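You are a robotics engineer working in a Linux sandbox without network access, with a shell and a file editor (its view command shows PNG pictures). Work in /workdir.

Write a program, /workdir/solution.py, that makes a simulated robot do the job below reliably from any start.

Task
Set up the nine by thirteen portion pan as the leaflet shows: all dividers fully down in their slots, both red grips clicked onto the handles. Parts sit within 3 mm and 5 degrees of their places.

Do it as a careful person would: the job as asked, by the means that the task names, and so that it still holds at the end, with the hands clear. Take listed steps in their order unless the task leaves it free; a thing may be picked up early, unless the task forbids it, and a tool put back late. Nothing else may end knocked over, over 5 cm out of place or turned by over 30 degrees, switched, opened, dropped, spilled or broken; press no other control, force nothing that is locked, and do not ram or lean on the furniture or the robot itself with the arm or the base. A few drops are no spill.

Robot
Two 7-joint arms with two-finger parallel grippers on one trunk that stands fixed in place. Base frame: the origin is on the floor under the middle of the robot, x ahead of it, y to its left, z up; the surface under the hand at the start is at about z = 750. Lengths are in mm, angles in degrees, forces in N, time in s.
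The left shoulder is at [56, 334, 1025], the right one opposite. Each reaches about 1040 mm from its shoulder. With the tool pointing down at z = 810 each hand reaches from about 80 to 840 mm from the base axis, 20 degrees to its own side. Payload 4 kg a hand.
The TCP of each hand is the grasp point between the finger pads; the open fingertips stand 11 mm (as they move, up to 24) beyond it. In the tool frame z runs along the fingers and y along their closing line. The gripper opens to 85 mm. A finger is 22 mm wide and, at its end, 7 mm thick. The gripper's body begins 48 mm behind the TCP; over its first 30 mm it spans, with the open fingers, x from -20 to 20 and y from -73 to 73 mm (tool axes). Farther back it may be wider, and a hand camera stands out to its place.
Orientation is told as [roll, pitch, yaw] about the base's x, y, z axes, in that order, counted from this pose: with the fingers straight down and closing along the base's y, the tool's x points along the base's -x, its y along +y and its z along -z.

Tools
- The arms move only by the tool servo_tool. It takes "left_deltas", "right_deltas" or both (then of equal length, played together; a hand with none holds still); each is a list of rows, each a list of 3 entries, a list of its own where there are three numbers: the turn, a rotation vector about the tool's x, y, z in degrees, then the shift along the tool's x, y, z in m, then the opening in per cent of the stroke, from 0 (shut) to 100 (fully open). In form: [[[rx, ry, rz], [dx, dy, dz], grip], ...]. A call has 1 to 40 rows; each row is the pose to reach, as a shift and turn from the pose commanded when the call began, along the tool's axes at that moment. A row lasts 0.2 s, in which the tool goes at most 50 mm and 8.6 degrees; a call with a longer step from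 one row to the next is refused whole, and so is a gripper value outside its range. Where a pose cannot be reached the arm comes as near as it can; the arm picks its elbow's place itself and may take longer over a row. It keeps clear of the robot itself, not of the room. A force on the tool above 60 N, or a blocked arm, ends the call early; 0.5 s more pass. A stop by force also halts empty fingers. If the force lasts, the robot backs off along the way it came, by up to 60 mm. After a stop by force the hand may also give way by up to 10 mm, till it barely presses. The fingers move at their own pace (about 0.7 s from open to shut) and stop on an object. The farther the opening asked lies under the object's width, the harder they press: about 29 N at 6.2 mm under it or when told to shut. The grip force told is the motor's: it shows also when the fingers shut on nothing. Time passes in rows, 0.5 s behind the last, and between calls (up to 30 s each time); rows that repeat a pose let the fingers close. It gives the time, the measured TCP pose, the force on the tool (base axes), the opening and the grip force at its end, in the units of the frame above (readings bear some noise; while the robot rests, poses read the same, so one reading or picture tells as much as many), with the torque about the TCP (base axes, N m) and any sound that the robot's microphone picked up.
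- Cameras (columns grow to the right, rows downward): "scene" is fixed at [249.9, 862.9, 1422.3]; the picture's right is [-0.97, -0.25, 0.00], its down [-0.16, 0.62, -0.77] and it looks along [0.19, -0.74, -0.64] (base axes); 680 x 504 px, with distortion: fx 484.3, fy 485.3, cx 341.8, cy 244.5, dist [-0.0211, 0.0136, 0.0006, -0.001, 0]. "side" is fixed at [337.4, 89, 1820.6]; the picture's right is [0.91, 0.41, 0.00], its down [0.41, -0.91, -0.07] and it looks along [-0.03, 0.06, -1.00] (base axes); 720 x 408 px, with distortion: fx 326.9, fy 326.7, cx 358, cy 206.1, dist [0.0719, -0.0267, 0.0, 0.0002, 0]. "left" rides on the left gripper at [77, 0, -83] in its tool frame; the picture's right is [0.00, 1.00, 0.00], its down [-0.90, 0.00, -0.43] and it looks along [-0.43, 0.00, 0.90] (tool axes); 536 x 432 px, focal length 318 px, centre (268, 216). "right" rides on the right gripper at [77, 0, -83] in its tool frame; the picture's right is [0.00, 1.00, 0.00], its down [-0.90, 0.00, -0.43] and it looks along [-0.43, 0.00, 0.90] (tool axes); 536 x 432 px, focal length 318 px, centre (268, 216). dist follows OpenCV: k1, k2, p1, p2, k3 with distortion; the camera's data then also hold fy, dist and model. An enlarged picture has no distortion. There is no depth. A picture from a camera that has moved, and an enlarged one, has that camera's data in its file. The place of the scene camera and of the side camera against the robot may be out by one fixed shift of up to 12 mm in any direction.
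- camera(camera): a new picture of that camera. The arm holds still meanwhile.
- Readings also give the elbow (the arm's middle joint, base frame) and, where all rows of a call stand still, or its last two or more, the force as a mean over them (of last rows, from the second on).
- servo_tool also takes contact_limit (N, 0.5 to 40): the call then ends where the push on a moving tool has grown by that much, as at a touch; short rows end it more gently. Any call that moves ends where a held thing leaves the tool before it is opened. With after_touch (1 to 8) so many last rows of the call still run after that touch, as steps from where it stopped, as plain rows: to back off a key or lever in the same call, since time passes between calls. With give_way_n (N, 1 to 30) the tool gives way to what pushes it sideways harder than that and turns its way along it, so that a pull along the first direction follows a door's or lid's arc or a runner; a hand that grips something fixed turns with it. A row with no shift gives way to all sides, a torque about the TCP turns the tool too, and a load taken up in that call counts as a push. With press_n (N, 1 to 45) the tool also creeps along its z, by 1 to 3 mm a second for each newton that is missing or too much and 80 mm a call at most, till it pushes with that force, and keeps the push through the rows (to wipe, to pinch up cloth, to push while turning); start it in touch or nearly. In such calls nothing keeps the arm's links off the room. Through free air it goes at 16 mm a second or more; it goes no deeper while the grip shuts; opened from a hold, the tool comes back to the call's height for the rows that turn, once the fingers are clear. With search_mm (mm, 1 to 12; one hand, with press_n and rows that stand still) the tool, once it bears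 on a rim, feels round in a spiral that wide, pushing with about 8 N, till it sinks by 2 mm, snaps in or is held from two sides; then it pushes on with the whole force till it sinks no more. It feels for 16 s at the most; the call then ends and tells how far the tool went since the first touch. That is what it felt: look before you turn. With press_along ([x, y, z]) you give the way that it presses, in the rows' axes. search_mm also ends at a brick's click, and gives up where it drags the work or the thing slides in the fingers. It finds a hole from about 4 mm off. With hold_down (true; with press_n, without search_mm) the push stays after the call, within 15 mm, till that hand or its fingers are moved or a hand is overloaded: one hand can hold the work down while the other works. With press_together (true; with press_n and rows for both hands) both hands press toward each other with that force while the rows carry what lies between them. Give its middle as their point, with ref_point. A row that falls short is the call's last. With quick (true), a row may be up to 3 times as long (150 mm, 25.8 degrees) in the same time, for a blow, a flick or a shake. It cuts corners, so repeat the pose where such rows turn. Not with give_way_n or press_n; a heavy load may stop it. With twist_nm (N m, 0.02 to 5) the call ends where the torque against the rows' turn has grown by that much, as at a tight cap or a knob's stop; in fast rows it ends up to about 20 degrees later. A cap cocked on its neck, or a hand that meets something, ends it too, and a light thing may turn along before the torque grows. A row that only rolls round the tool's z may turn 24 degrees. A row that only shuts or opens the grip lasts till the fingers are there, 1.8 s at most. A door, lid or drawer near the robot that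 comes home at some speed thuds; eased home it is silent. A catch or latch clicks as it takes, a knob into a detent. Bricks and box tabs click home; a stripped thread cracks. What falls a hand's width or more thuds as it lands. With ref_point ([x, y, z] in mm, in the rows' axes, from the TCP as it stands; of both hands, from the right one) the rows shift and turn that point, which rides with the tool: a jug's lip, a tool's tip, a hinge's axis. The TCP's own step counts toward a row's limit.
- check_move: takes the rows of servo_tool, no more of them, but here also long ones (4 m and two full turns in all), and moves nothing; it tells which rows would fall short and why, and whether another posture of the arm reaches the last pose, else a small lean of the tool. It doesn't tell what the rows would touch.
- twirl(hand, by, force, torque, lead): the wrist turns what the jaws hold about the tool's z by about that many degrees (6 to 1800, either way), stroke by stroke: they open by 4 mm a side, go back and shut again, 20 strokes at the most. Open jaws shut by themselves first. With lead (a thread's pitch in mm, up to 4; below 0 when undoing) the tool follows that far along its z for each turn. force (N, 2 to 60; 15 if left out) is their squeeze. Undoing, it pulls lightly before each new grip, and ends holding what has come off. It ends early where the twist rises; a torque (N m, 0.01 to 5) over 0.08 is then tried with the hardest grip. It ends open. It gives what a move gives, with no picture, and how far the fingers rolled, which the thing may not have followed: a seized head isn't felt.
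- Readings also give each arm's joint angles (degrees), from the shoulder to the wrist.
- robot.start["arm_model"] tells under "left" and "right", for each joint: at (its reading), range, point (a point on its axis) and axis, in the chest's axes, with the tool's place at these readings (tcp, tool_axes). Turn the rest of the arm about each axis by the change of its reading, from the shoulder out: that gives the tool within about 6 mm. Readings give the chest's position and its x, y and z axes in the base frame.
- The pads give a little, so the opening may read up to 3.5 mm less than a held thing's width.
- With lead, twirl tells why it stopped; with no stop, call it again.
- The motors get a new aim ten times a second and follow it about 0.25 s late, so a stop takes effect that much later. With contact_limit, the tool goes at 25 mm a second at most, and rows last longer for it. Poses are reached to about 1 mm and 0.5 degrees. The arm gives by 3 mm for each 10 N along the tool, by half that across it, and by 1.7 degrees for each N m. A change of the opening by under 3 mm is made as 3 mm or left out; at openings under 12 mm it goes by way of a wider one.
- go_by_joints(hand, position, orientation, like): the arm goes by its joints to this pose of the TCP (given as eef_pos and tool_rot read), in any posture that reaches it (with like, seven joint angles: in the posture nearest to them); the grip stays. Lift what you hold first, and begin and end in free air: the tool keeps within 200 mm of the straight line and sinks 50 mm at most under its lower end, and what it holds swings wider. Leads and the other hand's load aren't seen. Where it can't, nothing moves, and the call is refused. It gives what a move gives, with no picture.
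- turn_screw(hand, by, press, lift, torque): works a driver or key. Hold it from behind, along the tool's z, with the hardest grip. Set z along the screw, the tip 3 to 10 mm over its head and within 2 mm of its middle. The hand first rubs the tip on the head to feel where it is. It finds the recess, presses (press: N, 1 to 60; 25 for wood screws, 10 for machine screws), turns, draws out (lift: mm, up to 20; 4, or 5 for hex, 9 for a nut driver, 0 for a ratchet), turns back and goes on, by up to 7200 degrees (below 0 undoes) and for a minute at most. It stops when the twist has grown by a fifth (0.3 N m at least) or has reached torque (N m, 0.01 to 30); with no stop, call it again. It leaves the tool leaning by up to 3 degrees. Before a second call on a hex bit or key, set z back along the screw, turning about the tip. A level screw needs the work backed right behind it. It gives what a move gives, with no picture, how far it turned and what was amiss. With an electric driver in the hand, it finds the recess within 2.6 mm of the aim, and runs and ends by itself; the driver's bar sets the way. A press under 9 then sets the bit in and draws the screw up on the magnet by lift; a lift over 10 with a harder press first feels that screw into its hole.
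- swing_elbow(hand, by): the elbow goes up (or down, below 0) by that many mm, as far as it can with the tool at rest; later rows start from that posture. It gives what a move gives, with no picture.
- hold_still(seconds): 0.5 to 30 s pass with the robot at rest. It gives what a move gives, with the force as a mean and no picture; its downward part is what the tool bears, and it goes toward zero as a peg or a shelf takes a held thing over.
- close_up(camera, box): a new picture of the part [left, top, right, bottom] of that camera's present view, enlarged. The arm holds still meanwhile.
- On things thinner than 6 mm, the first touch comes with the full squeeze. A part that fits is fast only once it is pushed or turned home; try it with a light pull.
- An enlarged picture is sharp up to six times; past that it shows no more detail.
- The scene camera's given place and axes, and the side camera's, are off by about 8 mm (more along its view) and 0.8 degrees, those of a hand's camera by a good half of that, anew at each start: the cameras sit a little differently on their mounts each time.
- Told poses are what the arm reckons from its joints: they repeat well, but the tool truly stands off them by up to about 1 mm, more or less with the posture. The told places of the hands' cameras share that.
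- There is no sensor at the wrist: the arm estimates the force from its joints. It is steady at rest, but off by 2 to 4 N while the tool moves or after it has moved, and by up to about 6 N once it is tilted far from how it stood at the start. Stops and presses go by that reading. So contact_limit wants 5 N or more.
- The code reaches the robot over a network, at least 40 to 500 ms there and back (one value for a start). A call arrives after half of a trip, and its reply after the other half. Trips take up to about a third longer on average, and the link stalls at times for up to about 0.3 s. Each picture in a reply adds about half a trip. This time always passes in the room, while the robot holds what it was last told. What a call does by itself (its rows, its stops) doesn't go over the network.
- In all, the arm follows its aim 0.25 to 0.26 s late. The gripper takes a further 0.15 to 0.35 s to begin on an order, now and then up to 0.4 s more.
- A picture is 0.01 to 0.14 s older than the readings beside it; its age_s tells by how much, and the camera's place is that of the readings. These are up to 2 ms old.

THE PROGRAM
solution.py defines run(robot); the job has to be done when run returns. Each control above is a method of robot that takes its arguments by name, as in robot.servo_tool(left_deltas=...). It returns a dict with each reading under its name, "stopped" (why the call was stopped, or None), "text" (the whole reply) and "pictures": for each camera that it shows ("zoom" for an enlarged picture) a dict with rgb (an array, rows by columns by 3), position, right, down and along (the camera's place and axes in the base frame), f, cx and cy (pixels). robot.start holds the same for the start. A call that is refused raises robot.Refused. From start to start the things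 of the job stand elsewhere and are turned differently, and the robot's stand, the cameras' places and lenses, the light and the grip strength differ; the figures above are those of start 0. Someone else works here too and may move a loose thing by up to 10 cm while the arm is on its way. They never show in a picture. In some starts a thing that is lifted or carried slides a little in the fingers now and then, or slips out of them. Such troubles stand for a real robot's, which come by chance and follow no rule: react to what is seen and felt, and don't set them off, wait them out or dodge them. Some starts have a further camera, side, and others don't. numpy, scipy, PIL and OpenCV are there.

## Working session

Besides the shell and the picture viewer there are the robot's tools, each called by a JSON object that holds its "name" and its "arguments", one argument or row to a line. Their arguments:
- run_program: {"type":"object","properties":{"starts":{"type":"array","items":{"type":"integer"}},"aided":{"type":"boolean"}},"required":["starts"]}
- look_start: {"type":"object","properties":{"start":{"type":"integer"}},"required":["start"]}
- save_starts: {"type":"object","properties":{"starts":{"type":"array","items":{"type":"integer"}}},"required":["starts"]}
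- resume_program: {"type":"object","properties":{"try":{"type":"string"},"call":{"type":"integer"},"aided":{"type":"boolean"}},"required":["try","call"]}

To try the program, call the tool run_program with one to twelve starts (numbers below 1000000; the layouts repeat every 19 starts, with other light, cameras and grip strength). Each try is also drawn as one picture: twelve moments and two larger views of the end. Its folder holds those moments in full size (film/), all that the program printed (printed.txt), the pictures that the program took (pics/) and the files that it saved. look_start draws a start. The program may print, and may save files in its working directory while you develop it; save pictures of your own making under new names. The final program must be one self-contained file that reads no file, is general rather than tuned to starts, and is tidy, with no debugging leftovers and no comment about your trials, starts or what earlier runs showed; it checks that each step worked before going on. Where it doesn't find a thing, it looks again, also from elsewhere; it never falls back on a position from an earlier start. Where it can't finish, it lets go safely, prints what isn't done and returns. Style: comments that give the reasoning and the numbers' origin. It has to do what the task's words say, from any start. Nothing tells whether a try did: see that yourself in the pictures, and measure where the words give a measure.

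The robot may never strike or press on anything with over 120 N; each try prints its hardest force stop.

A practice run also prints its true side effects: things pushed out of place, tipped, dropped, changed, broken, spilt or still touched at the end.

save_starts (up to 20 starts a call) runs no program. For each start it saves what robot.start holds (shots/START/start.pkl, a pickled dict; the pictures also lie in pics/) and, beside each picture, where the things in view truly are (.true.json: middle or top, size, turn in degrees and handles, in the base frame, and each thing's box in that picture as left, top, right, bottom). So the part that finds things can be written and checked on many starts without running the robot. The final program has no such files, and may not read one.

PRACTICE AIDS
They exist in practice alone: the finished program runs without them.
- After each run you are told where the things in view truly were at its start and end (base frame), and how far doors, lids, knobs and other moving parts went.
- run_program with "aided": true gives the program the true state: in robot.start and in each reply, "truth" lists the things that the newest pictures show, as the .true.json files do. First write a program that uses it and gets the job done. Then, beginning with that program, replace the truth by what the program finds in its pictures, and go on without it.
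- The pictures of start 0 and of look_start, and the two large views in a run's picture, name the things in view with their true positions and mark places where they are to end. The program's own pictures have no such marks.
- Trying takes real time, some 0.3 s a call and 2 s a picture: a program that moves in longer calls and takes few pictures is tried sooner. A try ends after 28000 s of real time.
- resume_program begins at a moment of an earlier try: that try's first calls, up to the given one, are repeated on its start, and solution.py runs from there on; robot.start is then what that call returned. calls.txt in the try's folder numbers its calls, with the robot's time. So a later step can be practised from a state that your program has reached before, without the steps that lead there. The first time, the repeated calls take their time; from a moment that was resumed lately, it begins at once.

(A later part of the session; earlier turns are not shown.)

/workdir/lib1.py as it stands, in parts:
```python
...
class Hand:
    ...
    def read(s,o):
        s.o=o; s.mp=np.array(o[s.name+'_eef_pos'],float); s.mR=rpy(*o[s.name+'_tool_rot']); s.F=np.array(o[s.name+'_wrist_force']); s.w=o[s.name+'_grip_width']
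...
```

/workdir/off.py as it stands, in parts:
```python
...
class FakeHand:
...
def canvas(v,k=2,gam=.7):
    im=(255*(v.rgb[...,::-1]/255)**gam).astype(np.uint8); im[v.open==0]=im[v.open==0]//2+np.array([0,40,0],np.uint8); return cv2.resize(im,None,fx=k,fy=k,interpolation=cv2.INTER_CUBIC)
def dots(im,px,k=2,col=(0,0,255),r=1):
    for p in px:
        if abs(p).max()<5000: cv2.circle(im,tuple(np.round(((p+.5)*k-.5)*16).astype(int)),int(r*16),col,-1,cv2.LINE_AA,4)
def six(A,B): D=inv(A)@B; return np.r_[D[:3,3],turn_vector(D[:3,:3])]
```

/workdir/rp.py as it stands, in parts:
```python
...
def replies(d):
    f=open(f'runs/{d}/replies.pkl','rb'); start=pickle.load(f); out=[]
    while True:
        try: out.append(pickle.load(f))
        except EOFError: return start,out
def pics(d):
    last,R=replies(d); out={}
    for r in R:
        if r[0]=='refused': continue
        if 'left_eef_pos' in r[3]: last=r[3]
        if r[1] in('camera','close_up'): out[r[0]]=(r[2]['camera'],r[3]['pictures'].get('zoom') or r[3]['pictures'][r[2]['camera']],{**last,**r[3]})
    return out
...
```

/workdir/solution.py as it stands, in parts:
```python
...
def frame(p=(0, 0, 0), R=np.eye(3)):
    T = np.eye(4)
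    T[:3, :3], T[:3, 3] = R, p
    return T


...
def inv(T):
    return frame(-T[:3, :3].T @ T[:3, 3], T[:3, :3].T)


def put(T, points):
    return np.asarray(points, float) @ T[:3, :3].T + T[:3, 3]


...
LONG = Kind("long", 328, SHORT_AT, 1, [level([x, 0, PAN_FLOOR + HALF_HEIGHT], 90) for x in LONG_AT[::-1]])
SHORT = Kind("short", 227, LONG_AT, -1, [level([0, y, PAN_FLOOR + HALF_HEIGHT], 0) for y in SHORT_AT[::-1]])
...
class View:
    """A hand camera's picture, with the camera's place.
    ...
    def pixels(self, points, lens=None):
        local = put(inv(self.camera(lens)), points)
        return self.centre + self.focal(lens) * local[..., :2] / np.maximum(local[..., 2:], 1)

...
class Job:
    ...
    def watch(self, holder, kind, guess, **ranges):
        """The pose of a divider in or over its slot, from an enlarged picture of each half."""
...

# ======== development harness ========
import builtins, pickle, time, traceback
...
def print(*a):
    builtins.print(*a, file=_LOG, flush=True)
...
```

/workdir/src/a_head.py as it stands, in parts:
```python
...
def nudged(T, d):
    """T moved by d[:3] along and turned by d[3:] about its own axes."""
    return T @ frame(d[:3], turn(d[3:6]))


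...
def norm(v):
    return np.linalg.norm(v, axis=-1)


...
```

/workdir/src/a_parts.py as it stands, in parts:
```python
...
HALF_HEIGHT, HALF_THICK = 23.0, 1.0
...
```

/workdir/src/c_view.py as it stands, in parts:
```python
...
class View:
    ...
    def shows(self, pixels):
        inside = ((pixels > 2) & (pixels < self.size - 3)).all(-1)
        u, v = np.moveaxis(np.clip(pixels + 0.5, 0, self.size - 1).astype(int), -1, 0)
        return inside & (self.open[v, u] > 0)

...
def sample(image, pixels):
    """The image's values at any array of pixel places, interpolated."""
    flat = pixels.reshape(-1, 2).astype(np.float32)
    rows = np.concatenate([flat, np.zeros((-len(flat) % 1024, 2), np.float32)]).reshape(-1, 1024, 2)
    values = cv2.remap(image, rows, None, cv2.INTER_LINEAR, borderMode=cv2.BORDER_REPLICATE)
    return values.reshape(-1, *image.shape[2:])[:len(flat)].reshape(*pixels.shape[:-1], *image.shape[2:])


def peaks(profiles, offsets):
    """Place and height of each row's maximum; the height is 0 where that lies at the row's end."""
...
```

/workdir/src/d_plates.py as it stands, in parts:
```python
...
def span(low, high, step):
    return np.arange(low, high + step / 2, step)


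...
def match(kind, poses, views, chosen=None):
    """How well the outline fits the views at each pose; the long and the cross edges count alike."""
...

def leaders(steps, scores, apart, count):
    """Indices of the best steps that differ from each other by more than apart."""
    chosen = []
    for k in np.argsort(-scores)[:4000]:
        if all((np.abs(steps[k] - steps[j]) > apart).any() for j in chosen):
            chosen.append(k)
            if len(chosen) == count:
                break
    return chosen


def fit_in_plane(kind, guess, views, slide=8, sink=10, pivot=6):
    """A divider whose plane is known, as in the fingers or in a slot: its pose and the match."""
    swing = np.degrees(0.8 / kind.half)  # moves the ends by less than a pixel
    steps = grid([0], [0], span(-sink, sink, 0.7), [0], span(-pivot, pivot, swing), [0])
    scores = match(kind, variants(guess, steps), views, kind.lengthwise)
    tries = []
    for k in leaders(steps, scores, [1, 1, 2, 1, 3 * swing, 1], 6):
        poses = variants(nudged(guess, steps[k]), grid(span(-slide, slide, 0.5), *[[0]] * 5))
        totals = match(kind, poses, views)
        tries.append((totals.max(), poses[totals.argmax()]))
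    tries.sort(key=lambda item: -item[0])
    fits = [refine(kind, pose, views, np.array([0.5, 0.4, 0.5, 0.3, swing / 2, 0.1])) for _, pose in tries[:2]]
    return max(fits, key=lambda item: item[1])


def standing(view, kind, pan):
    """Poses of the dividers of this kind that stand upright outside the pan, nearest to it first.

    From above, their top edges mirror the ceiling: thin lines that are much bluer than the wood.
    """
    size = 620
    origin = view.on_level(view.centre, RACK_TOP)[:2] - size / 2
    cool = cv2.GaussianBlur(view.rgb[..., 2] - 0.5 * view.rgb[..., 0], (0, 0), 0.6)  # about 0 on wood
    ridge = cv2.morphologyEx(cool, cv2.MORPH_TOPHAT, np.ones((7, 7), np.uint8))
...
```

View /workdir/v/a.png

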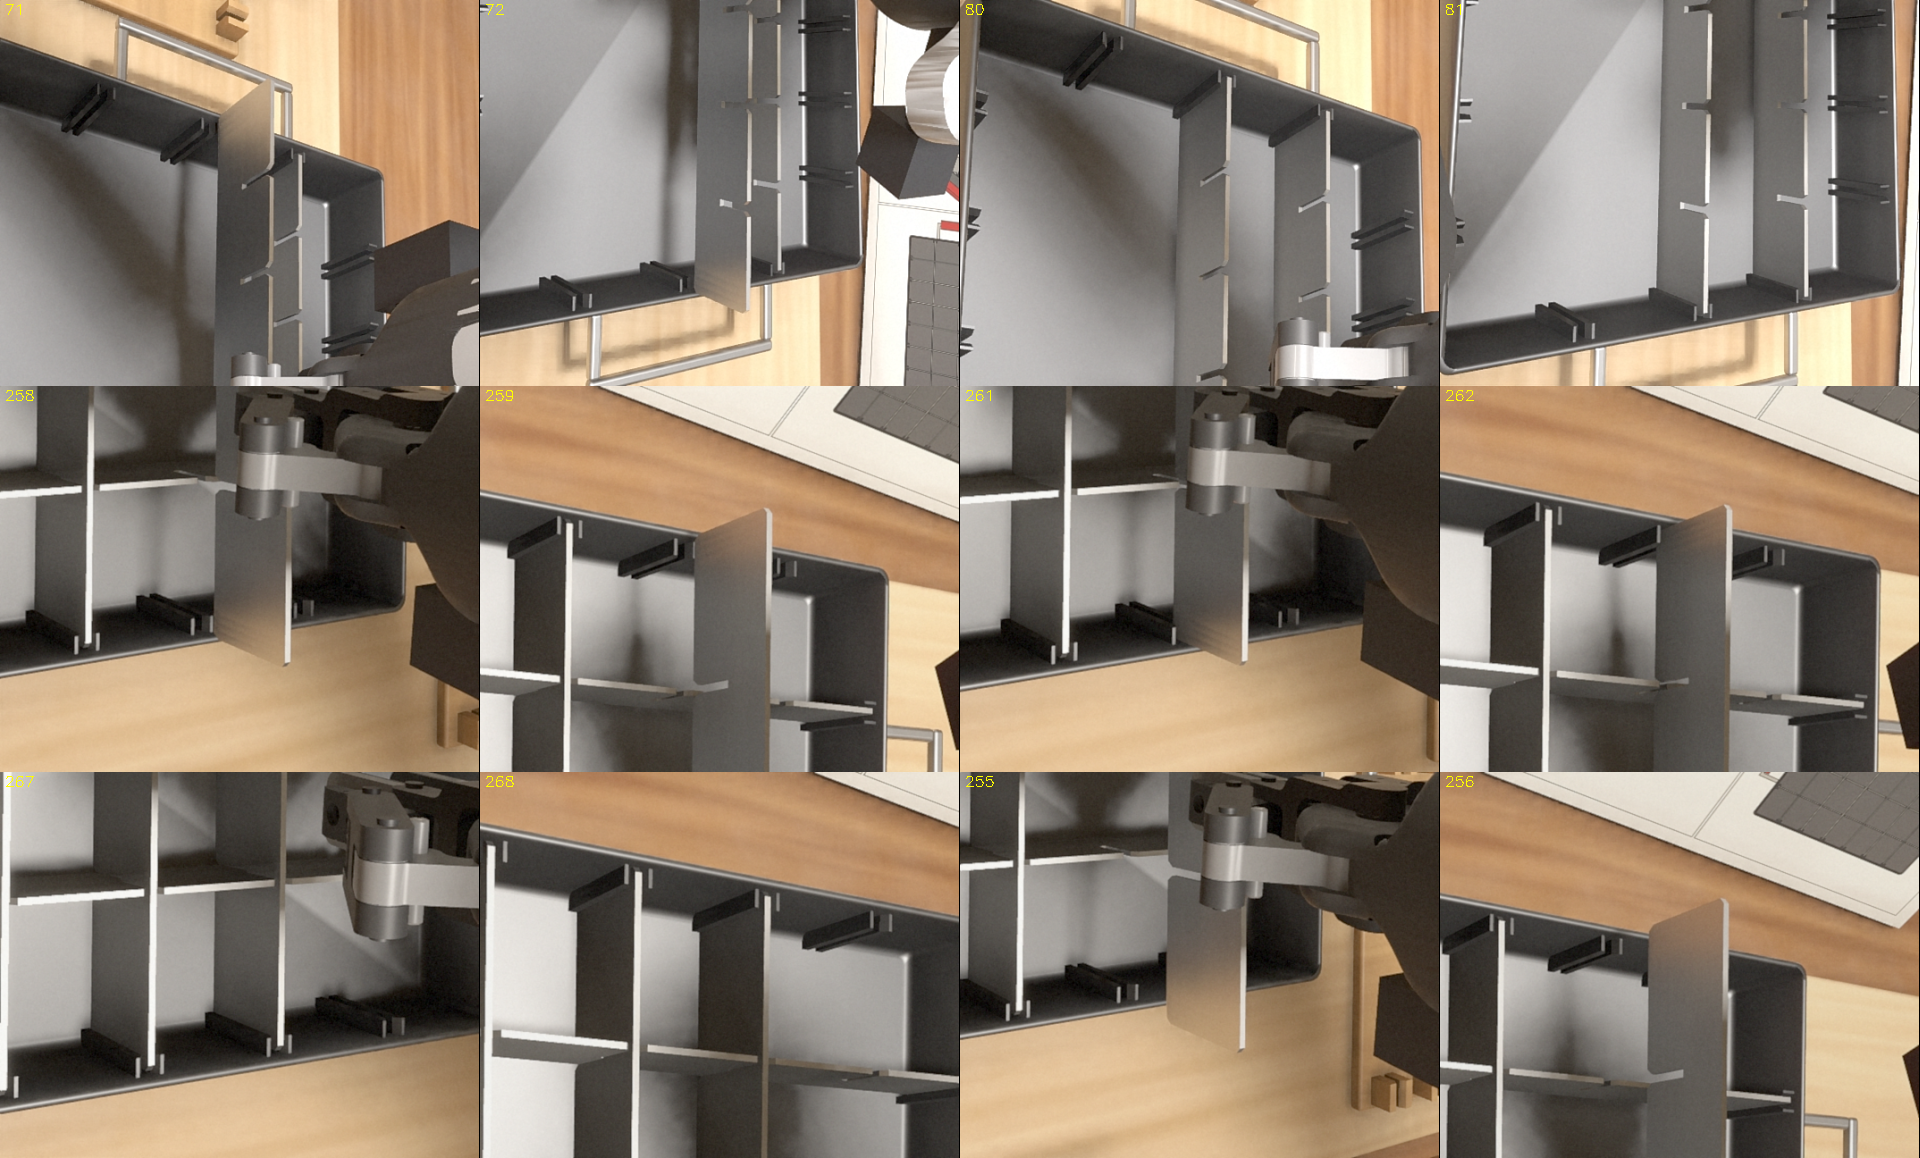

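```bash
cd /workdir && cat > replay.py <<'E'
"""Runs the built program against a recorded try; returns its namespace."""
from rp import *
import time
class Out(BaseException): pass
class Replay:
    class Refused(Exception): pass
    def __init__(s,d,upto=10**9): s.start,s.R=replies(d); s.i=0; s.n=0; s.upto=upto; s.truth=s.start.get('truth')
    def __getattr__(s,name):
        def call(**kw):
            if s.i>=len(s.R) or s.n>=s.upto: raise Out('end')
            r=s.R[s.i]; s.i+=1
            if r[0]=='refused': raise s.Refused(r[2])
            if r[1]!=name: raise Out(f'diverged at {r[0]}: {name} for {r[1]}')
            s.n=r[0]
            if r[3].get('truth') is not None and name in('camera','close_up'): s.truth=r[3]['truth']
            return r[3]
        return call
def load(d):
    src=open(f'runs/{d}/solution.py').read().split('# ======== development harness')[0]; ns={'print':lambda *a:None}; exec(compile(src,'sol','exec'),ns); return ns
def record(d,fn,upto=10**9):
    """arguments of every call of the top-level function fn in that try"""
    import copy
    ns=load(d); rob=Replay(d,upto); ns['SPY']=rob; calls=[]; f=ns[fn]
    def spy(*a,**k): r=f(*a,**k); calls.append((rob.n,a,k,r,rob.truth)); return r
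    ns[fn]=spy
    try: ns['run'](rob)
    except Out as e: print(e)
    except Exception as e: print('ended',repr(e))
    return ns,calls
def freeze(v):
    return dict(rgb=v.rgb.astype(np.uint8),told=v.told,f=v.f,centre=v.centre,open=v.open,lens=v.hand.lens,offset=v.hand.offset,name=v.hand.name)
E
cat >> off.py <<'E'
def thaw(z):
    h=FakeHand(z['name']); h.lens=z['lens']; h.offset=z['offset']; h.pose=z['told']@frame([0,0,-900]); h.width=85
    v=View(dict(rgb=z['rgb'],position=z['told'][:3,3],right=z['told'][:3,0],down=z['told'][:3,1],along=z['told'][:3,2],f=z['f'],cx=z['centre'][0]+.5,cy=z['centre'][1]+.5),h); v.open=z['open']; return v
E
python - <<'E'
from replay import *
out=[]
for d in ('008_start13','008_start12','008_start0'):
    ns,calls=record(d,'fit_in_plane')
    out+=[(d,n,a[0].name,a[1],[freeze(v) for v in a[2]],k,r[0]) for n,a,k,r,t in calls]
pickle.dump(out,open('v/watch.pkl','wb')); print(len(out))
E
cat > t5.py <<'E'
from off import *
W=pickle.load(open('v/watch.pkl','rb')); ims=[]
for d,n,k,g,V,kw,r in W:
    if d=='008_start13' and n in (72,259):
        kind=LONG if k=='long' else SHORT
        for z in V:
            v=thaw(z); im=canvas(v,2); s=np.sign(put(inv(r),v.eye)[1])
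            dots(im,v.pixels(put(r,kind.points+Y*s))); dots(im,v.pixels(put(r,kind.points-Y*s))[kind.outward[:,2]>.9],col=(255,0,0)); ims.append(im[:,330:800])
cv2.imwrite('v/a.png',np.hstack(ims))
E
python t5.py
```

```text
ended Trouble('the left hand did not get to [360. -38. 868.]')
ended Dropped('the part slipped out of the left hand')
59
```

View /workdir/v/a.png

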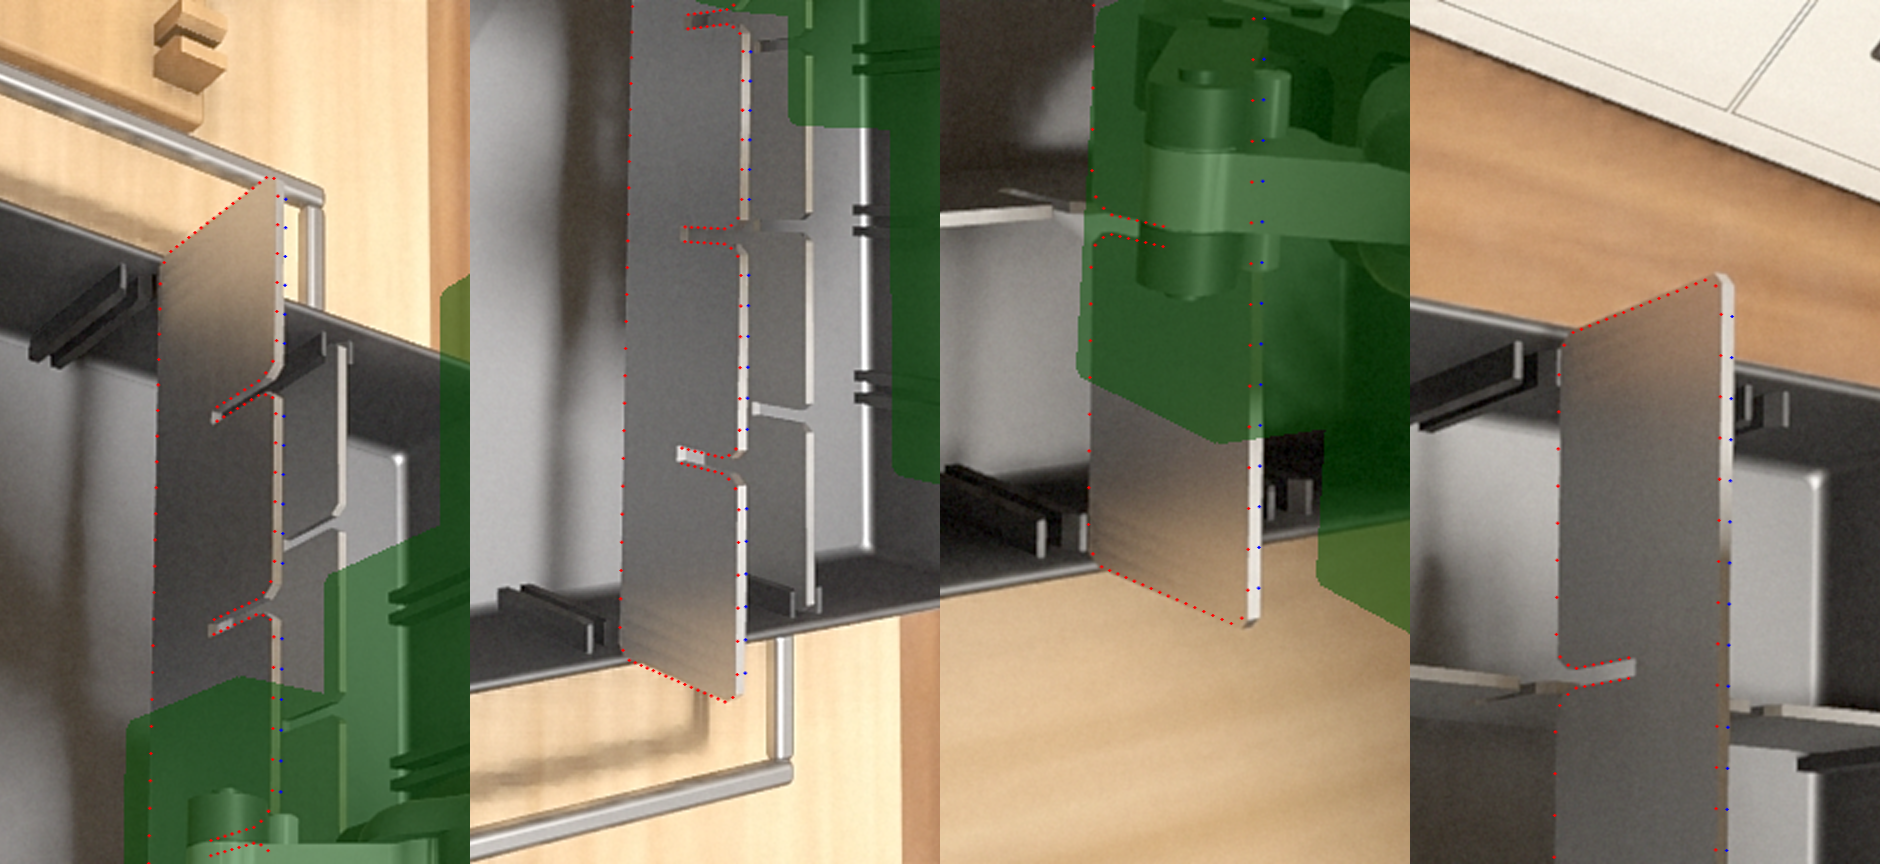

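```bash
cd /workdir && python - <<'E'
s=open('src/d_plates.py').read()
s=s.replace('''def leaders(''','''def polish(kind, pose, views, doubt, chosen=slice(None)):
    """Fits the outline to the edges within two pixels; doubt is how far the pose may be off."""
    points, outward, d = kind.points[chosen], kind.outward[chosen], np.zeros(6)
    offsets = span(-2.5, 2.5, 0.25)
    for _ in range(3):
        at, edges = nudged(pose, d), []
        for view in views:
            eye = put(inv(at), view.eye)
            face, rim_shows = Y * HALF_THICK * np.sign(eye[1]), ((eye - points) * outward).sum(1) > 0
            local = np.r_[points + face, points[rim_shows] - face]
            tangents = np.cross(np.r_[outward, outward[rim_shows]], Y)
            pixels, normals = view.normals(put(at, local), tangents @ at[:3, :3].T)
            slopes = sample(view.slopes, pixels[:, None] + offsets[:, None] * normals[:, None])
            across = norm(slopes[..., :3] * normals[:, None, :1] + slopes[..., 3:] * normals[:, None, 1:])
            place, height = peaks(across * np.exp(-offsets ** 2 / 12), offsets)
            weight = view.shows(pixels) * np.clip(height - 0.15, 0, 0.6) / 0.6
            edges.append((view, local, pixels + place[:, None] * normals, normals, weight))

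        def residuals(step):
            moved = nudged(pose, d + step)
            return np.concatenate([((view.pixels(put(moved, local)) - pixels) * normals).sum(1) * weight
                                   for view, local, pixels, normals, weight in edges] + [0.6 * (d + step) / doubt])

        d = d + least_squares(residuals, np.zeros(6), loss="cauchy", f_scale=0.5, max_nfev=8).x
    return nudged(pose, d)


def leaders(''')
a=s.index("    tries.sort(key"); b=s.index("def standing(")
s=s[:a]+'''    tries.sort(key=lambda item: -item[0])
    fits = np.array([polish(kind, pose, views, np.array([2, 0.5, 2, 0.3, 1, 0.05]), chosen) for _, pose in tries[:3]])
    scores = match(kind, fits, views, None if slide else chosen)
    return fits[scores.argmax()], scores.max()


'''+s[b:]
s=s.replace('''    tries = []
    for k in leaders(''','''    tries, chosen = [], slice(None) if slide else kind.lengthwise
    for k in leaders(''').replace("totals = match(kind, poses, views)\n","totals = match(kind, poses, views, None if slide else chosen)\n")
open('src/d_plates.py','w').write(s)
E
cat > t5.py <<'E'
from off import *
W=pickle.load(open('v/watch.pkl','rb')); ims=[]
for d,n,k,g,V,kw,r in W:
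    kind=LONG if k=='long' else SHORT; V=[thaw(z) for z in V]
    if kw.get('slide')==2: kw={'slide':0}
    t=time.time(); f,sc=fit_in_plane(kind,g,V,**kw); t=time.time()-t
    halves=[six(f,polish(kind,f,[v],np.array([2,.01,2,.01,.01,.01])))[0] for v in V]
    print(d[4:],n,k[0],'S' if kw.get('slide')==0 else ' ',six(g,f),'%.2f'%sc,'old',six(g,r)[[0,2,4]],np.array(halves))
E
python t5.py | sed 's/  */ /g'
```

```text
start13 41 l [-1.89 1.09 0.22 -0.07 -0.27 0.09] 0.76 old [-1.93 1.14 -0.38] [ 0.02 -0.02]
start13 44 l [-0.31 1.2 -0.68 -0.12 0.17 0.13] 0.73 old [-0.25 0.46 -0.02] [ 0.05 -0.01]
start13 47 l [ 0.21 0.98 -1.02 -0.45 0.25 0.24] 0.75 old [ 0.16 -0.04 -0.18] [ 0.01 -0.01]
start13 53 l S [ 0. -0.01 1.69 0.26 0.03 0.36] 0.84 old [-0.05 1.45 -0.67] [ 0.5 -0.28]
start13 69 l [-3.58 1.1 -0.58 0.09 0.1 0.15] 0.62 old [-3.6 0.39 -0.18] [ 0.02 -0.01]
start13 72 l [ 0.04 1.2 -0.93 0.01 0.05 0.04] 0.69 old [0.09 0.01 0.01] [ 0.04 -0.02]
start13 75 l [ 0.11 1.14 -0.98 -0.24 -0. 0.04] 0.72 old [ 0.18 0.1 -0.04] [ 0.03 -0.01]
start13 81 l S [-0. 0. 2.3 0.29 -0.52 0.01] 0.83 old [-0.04 1.76 -0.65] [ 0.45 -0.21]
start13 97 l [-4.3 1.06 -0.58 0.03 0.11 0.24] 0.60 old [-4.69 0.32 -0.22] [ 0.02 -0.03]
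start13 100 l [ 0.14 1.29 -1.21 0.1 0.4 0.14] 0.63 old [ 0.02 -0.08 -0.13] [ 0.05 -0.1 ]
start13 103 l [ 0.34 1.11 -1. -0.31 0.33 0.34] 0.71 old [ 0.12 -0.31 -0.11] [ 0.02 -0.04]
start13 109 l S [-0.02 0.04 2.28 0.26 -0.72 0.01] 0.79 old [ 0.19 2.1 -0.57] [0.68 0.05]
start13 125 s [ 0.4 -0.22 1.49 -0.09 -0.4 -0.01] 0.57 old [ 0.48 1.3 -0.39] [-0.02 -0.01]
start13 128 s [-0.18 0.2 0.49 -0.17 0.14 0. ] 0.54 old [-0.26 0.76 0.21] [ 0.07 -0.01]
start13 131 s [ 0.25 -0.01 -0.39 -0.18 -0.16 0.01] 0.53 old [ 0.06 -0.45 -0.11] [-0. -0.01]
start13 134 s [-0.18 -0.23 0.14 -0.27 -0.52 -0.01] 0.53 old [-0.28 -0.12 -0.45] [ 0.01 -0. ]
start13 137 s [ 0.08 -0.23 0.34 -0.24 -0.02 -0.01] 0.60 old [ 0.09 0.3 -0. ] [0.01 0. ]
start13 140 s [ 0.09 0. 0.3 -0.18 0.08 -0.01] 0.54 old [0.1 0.31 0.08] [ 0. -0.01]
start13 143 s [-0.1 -0.22 0.04 -0.17 -0.08 -0.02] 0.52 old [-0.13 -0.02 -0.01] [ 0. -0.01]
start13 149 s S [-0. -0.11 0.06 0.05 -0.38 -0. ] 0.84 old [-3.02 -0.53 -0.25] [-0.77 0.35]
start13 164 s [-0.45 -0.12 -0.95 -0.4 -0.57 -0.02] 0.58 old [-0.52 -0.96 -0.44] [ 0.02 -0.02]
start13 167 s [ 0.72 -0.12 0.01 -0.16 -0.06 -0.01] 0.52 old [ 0.68 -0.15 -0.15] [ 0.01 -0. ]
start13 170 s [ 0.95 -0.1 0.59 -0.17 0.23 -0.01] 0.51 old [0.93 0.43 0.29] [ 0.01 -0.01]
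start13 176 s S [-0. -0.12 -0.71 -0.01 -0.5 0. ] 0.77 old [-2.41 -1.48 -0.32] [ 0.31 -0.07]
start13 192 s [-2.13 1.36 -0.58 -0.14 -0.09 0.01] 0.47 old [-1.91 -2. 0.04] [ 0.04 -0.02]
start13 195 s [-1.15 2.06 2.26 -0.25 -0.06 -0. ] 0.42 old [-0.45 -0.86 -0.53] [-0.36 0.01]
start13 198 s [-1.4 2.22 3.22 -0.3 0.39 0. ] 0.41 old [-0.68 0.39 0.87] [-0.04 -0. ]
start13 201 s [-1.09 1.71 2.29 -0.18 -0.56 -0.01] 0.45 old [-0.67 0.14 -0.65] [ 0.25 -0.01]
start13 205 s [-1.01 2.37 2.85 -0.3 0.14 0. ] 0.40 old [-0.12 -0.82 -0.09] [ 0. -0.01]
start13 211 s S [-0. 0.11 -3.29 0.09 -0.36 -0.01] 0.73 old [ 2.97 -4.01 -0.39] [-0.69 -0.16]
start13 226 s [-0.4 1.39 -0.19 -0.1 0.14 0. ] 0.52 old [-0.19 -0.54 0.76] [ 0.06 -0. ]
start13 229 s [-0.06 1.29 0.58 -0.11 -0.71 -0. ] 0.48 old [ 0.08 -0.66 -0.91] [-0.03 -0. ]
start13 232 s [ 0.38 1.55 1.34 -0.11 0.1 -0.01] 0.49 old [0.45 0.52 0.49] [-0. -0.01]
start13 235 s [-0.05 1.37 1.04 -0.11 -0.26 -0.02] 0.46 old [0.2 0.65 0.44] [-0. 0.]
start13 241 s S [ 0. 0.1 -2.33 -0.02 -0.32 -0.01] 0.68 old [-3.2 -2.06 -0.17] [-0.92 -0.3 ]
start13 256 s [-1.42 1.94 -0.55 0.09 -0.07 0.01] 0.54 old [-1.3 -1.78 -0.13] [ 0.05 -0.01]
start13 259 s [-0.38 1.78 1.34 -0.02 0.07 0. ] 0.50 old [-0.38 0.07 0.18] [-0.05 -0.01]
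start13 262 s [ 0.18 1.83 0.88 -0.19 -0.09 -0.02] 0.46 old [ 0.95 -1.99 -0.23] [-0.01 -0. ]
start13 268 s S [-0. 0.12 -2.69 0.05 -0.44 -0. ] 0.77 old [ 3.19 -3.35 -0.43] [-0.27 0.25]
start13 284 s [-0.86 1.59 -0.27 0.18 0.2 -0.02] 0.58 old [-0.93 -1.24 0.14] [-0.2 0.02]
start13 287 s [ 0.04 1.65 1.41 0.14 -0.12 -0.02] 0.53 old [ 0.14 0.1 -0.17] [-0.04 0. ]
start13 290 s [-0.64 0.79 -0.12 0.27 0.21 -0.07] 0.42 old [0.13 0.32 0.7 ] [-0. 0.9]
start13 296 s S [-0. 0.23 -3.58 0.14 -0.52 -0. ] 0.81 old [ 2.91 -4.34 -0.46] [-0.21 0.53]
start12 41 l [ 1.49 -0.53 -0.8 -0.3 0.14 0.27] 0.71 old [ 1.66 -0.95 0.53] [ 0.02 -0.02]
start12 44 l [-0.88 -0.59 0.18 -0.25 -0.36 0.27] 0.72 old [-1.16 -0.47 -0.68] [ 0.01 -0.01]
start12 47 l [-0.27 -0.4 0.48 -0.19 0.12 0.07] 0.68 old [0.02 0.49 0.41] [ 0. -0.02]
start12 53 l S [ 0.01 -0.04 -1.08 0.06 0. 0.33] 0.84 old [-0.74 -1.11 -0.12] [-0.85 -1.04]
start12 69 l [ 1.47 -0.04 -0.63 -0.11 0.47 0.33] 0.60 old [ 1.37 -0.92 0.32] [0.04 0.02]
start12 72 l [-0.5 0.24 0.51 -0.06 -0.06 0.27] 0.65 old [-0.82 0.81 -0.4 ] [ 0.03 -0.02]
start12 75 l [ 0.18 0.11 -0.27 -0.01 0.26 0.21] 0.69 old [0.35 0.19 0.41] [ 0.02 -0.03]
start12 81 l S [ 0. -0.09 1.13 0.27 -0.36 0.01] 0.84 old [-0.49 0.73 -0.41] [ 0.28 -0.73]
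start12 97 l [ 1.31 -0.49 -0.8 0. 0.29 0.28] 0.59 old [ 1.34 -0.96 0.39] [0.02 0. ]
start12 100 l [-0.34 -0.28 0.22 -0.08 -0.15 0.25] 0.59 old [-0.68 -0.17 -0.43] [ 0.03 -0.02]
start12 103 l [-0.49 -0.39 0.37 -0.15 0.02 0.12] 0.64 old [-0.44 0.35 0.33] [ 0.04 -0.01]
start12 109 l S [-0.01 -0.08 -1.01 0.02 -0.44 0. ] 0.85 old [-0.36 -1.13 -0.37] [-0.26 -0.25]
start0 41 l [-0.04 0.2 -8.54 -0.15 0.23 0.04] 0.69 old [ 0.04 -8.48 0.16] [ 0.05 -0.05]
start0 44 l [-0.08 0.11 0.16 -0.13 0.01 0.05] 0.69 old [-0.12 0.25 0.01] [ 0.03 -0.05]
start0 47 l [ 0.12 0.34 0.03 -0.08 0.03 -0.01] 0.68 old [ 0.15 0.11 -0.03] [ 0.02 -0.03]
start0 53 l S [ 0. -0.06 0.83 0.41 -0.35 0. ] 0.84 old [-0.06 0.28 -0.41] [ 0.2 -0.25]
```

```bash
cd /workdir; ls -la . src; cat build.sh; wc -l src/*.py; cat src/a_head.py src/a_parts.py
```

```text
.:
total 168
drwxr-xr-x  9 agent agent  4096 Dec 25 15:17 .
drwxr-xr-x 22 root  root   4096 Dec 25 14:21 ..
drwxr-xr-x  2 agent agent  4096 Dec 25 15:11 __pycache__
-rw-r--r--  1 agent agent  7184 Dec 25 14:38 aid1.py
-rw-r--r--  1 agent agent   854 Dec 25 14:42 anom.py
-rw-r--r--  1 agent agent  2786 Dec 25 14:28 base.py
-rwxr-xr-x  1 agent agent   311 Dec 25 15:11 build.sh
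-rw-r--r--  1 agent agent   848 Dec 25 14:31 cal0.npy
-rw-r--r--  1 agent agent  1234 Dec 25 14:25 e1.py
-rw-r--r--  1 agent agent  2777 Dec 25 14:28 e2.py
-rw-r--r--  1 agent agent  3395 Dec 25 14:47 e3.py
-rw-r--r--  1 agent agent  3001 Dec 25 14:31 fit0.py
-rw-r--r--  1 agent agent  2870 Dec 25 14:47 lib1.py
-rw-r--r--  1 agent agent   576 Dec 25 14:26 mont.py
-rw-r--r--  1 agent agent  1838 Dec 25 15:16 off.py
drwxr-xr-x  2 agent agent  4096 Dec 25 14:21 pics
-rw-r--r--  1 agent agent   696 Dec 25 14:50 pk.py
-rw-r--r--  1 agent agent  1492 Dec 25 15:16 replay.py
-rw-r--r--  1 agent agent  1407 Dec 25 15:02 rp.py
drwxr-xr-x 20 agent agent  4096 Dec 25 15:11 runs
drwxr-xr-x 21 agent agent  4096 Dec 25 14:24 shots
-rw-r--r--  1 agent agent 47233 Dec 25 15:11 solution.py
drwxr-xr-x  2 agent agent  4096 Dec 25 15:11 src
drwxr-xr-x  3 agent agent  4096 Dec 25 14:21 start0
-rw-r--r--  1 agent agent  1589 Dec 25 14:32 t1.py
-rw-r--r--  1 agent agent   926 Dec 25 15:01 t2.py
-rw-r--r--  1 agent agent  1037 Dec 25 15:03 t3.py
-rw-r--r--  1 agent agent   856 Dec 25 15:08 t4.py
-rw-r--r--  1 agent agent   468 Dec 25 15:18 t5.py
drwxr-xr-x  2 agent agent  4096 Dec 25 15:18 v

src:
total 76
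drwxr-xr-x 2 agent agent  4096 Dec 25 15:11 .
drwxr-xr-x 9 agent agent  4096 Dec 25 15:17 ..
-rw-r--r-- 1 agent agent  1830 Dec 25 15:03 a_head.py
-rw-r--r-- 1 agent agent  3498 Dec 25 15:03 a_parts.py
-rw-r--r-- 1 agent agent 10103 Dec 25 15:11 b_motion.py
-rw-r--r-- 1 agent agent 10382 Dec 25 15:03 c_view.py
-rw-r--r-- 1 agent agent  8623 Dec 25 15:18 d_plates.py
-rw-r--r-- 1 agent agent  2251 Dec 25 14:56 dev.py
-rw-r--r-- 1 agent agent 12296 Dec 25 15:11 g_job.py
-rw-r--r-- 1 agent agent  2642 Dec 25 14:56 x1.py
#!/bin/bash
# build.sh [extra dev files]
cd /workdir/src; P=$(ls a_head.py a_parts.py b_motion.py c_view.py d_plates.py e_*.py f_*.py g_*.py 2>/dev/null)
if [ "$1" = final ]; then cat $P > ../solution.py; else cat $P "$@" dev.py > ../solution.py; fi
cd ..; python -m py_compile solution.py && wc -l solution.py
   84 src/a_head.py
   60 src/a_parts.py
  210 src/b_motion.py
  216 src/c_view.py
  160 src/d_plates.py
   41 src/dev.py
  233 src/g_job.py
   40 src/x1.py
 1044 total
"""Sets up the portion pan: three long dividers, six short ones, two red grips.

Lengths are in mm, angles in degrees, poses are 4 x 4 matrices in the base frame.
"""
import copy
import itertools

import cv2
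import numpy as np
from scipy import ndimage
from scipy.optimize import least_squares
from scipy.spatial.transform import Rotation

X, Y, UP = np.eye(3)


class Trouble(Exception):
    """A step did not work out."""


class Dropped(Trouble):
    """The fingers have lost what they held."""


# ---------------------------------------------------------------- geometry

def turn(vector):
    """Rotation matrix of a rotation vector in degrees."""
    return cv2.Rodrigues(np.radians(np.asarray(vector, float)))[0]


def turn_vector(R):
    return Rotation.from_matrix(R).as_rotvec(degrees=True)


def frame(p=(0, 0, 0), R=np.eye(3)):
    T = np.eye(4)
    T[:3, :3], T[:3, 3] = R, p
    return T


def level(p, yaw):
    """Pose of a thing that stands level, turned by yaw."""
    return frame(p, turn(UP * yaw))


def inv(T):
    return frame(-T[:3, :3].T @ T[:3, 3], T[:3, :3].T)


def put(T, points):
    return np.asarray(points, float) @ T[:3, :3].T + T[:3, 3]


def shifted(T, by):
    """T moved along the base's axes."""
    return frame(T[:3, 3] + by, T[:3, :3])


def nudged(T, d):
    """T moved by d[:3] along and turned by d[3:] about its own axes."""
    return T @ frame(d[:3], turn(d[3:6]))


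def gap(A, B):
    """Distance and angle between two poses."""
    return norm(A[:3, 3] - B[:3, 3]), norm(turn_vector(A[:3, :3].T @ B[:3, :3]))


def norm(v):
    return np.linalg.norm(v, axis=-1)


def unit(v):
    return v / np.maximum(norm(v), 1e-9)[..., None]


def wrap(angle, period=360):
    return (angle + period / 2) % period - period / 2


def bearing(v):
    return np.degrees(np.arctan2(v[1], v[0]))


# ---------------------------------------------------------------- the parts
# Sizes as measured in the hand cameras' pictures and by touch.

TABLE_Z = 750.0
BOARD_Z = TABLE_Z + 12
# The pan's frame lies on the board, under the pan's middle, with y from handle to handle.
RIM = np.array([116.0, 166.5])    # half sizes of the middle line of its 3 mm wall
RIM_TOP, PAN_FLOOR = 54.0, 4.0
HANDLE_Y, HANDLE_Z, HANDLE_HALF = 200.0, 46.5, 50.0
# A divider's frame lies in its middle, with x along it and z to the edge that ends on top.
HALF_HEIGHT, HALF_THICK = 23.0, 1.0
RACK_TOP = BOARD_Z + 54           # top edge of a divider that stands in its rack
LONG_AT = (np.arange(3) - 1) * 229 / 4      # the slots divide the inside evenly
SHORT_AT = (np.arange(6) - 2.5) * 330 / 7


class Kind:
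    """One sort of divider: its outline, and the poses of its slots in the pan's frame."""

    def __init__(self, name, length, notches, notch_side, slots):
        self.name, self.half, self.notches, self.slots = name, length / 2, notches, slots
        a, h = self.half, HALF_HEIGHT
        corners = [(-a + 3, h), (-a, h - 3), (-a, 3 - h), (3 - a, -h),
                   (a - 3, -h), (a, 3 - h), (a, h - 3), (a - 3, h)]
        for at in notches[::-1]:  # 3.2 wide, half the height deep, with a 9.5 wide mouth
            corners += [(at + 4.75, h), (at + 1.6, h - 5), (at + 1.6, 0),
                        (at - 1.6, 0), (at - 1.6, h - 5), (at - 4.75, h)]
        points, outward = [], []
        for (x0, z0), (x1, z1) in zip(corners, corners[1:] + corners[:1]):
            size = np.hypot(x1 - x0, z1 - z0)
            # The few edges across the divider are sampled closely: only they fix it lengthwise.
            count = int(size / (6 if z0 == z1 else 2.5))
            for share in (np.arange(count) + 0.5) / max(count, 1):
                points.append([x0 + share * (x1 - x0), 0, (z0 + share * (z1 - z0)) * notch_side])
                outward.append([(z1 - z0) / size, 0, (x0 - x1) / size * notch_side])
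        self.points, self.outward = np.array(points), np.array(outward)
        self.lengthwise = np.abs(self.outward[:, 0]) < 0.01
        self.corners = np.array(list(itertools.product((-a, a), (-HALF_THICK, HALF_THICK), (-h, h))))


LONG = Kind("long", 328, SHORT_AT, 1, [level([x, 0, PAN_FLOOR + HALF_HEIGHT], 90) for x in LONG_AT[::-1]])
SHORT = Kind("short", 227, LONG_AT, -1, [level([0, y, PAN_FLOOR + HALF_HEIGHT], 0) for y in SHORT_AT[::-1]])


def gripper_pieces(width):
    """The gripper as convex pieces (corner points, tool frame), measured in its camera's pictures."""
    tip, y = tip_length(width), width / 2
    shapes = [(11, [(y, tip), (y + 7, tip), (y + 9, tip - 30), (y + 13, tip - 38), (y, tip - 38)]),
              (14, [(y, tip - 38), (y + 13, tip - 36), (y + 32, tip - 47), (y + 32, tip - 58), (y, tip - 52)]),
              (20, [(y + 1, tip - 42), (y + 14, tip - 42), (y + 32, tip - 55), (73, -68), (73, -95), (5, -95)])]
    pieces = [np.array([[s * x, side * a, b] for a, b in outline for s in (-1, 1)])
              for x, outline in shapes for side in (-1, 1)]
    for spans in (((-22, 22), (-40, 40), (-80, -48)),       # palm
                  ((-45, 45), (-45, 45), (-310, -78)),      # body and wrist
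                  ((-80, 80), (-45, 45), (-230, -105)),     # what stands out from them
                  ((45, 102), (-20, 20), (-125, -74))):     # the camera
        pieces.append(np.array(list(itertools.product(*spans)), float))
    return pieces
```

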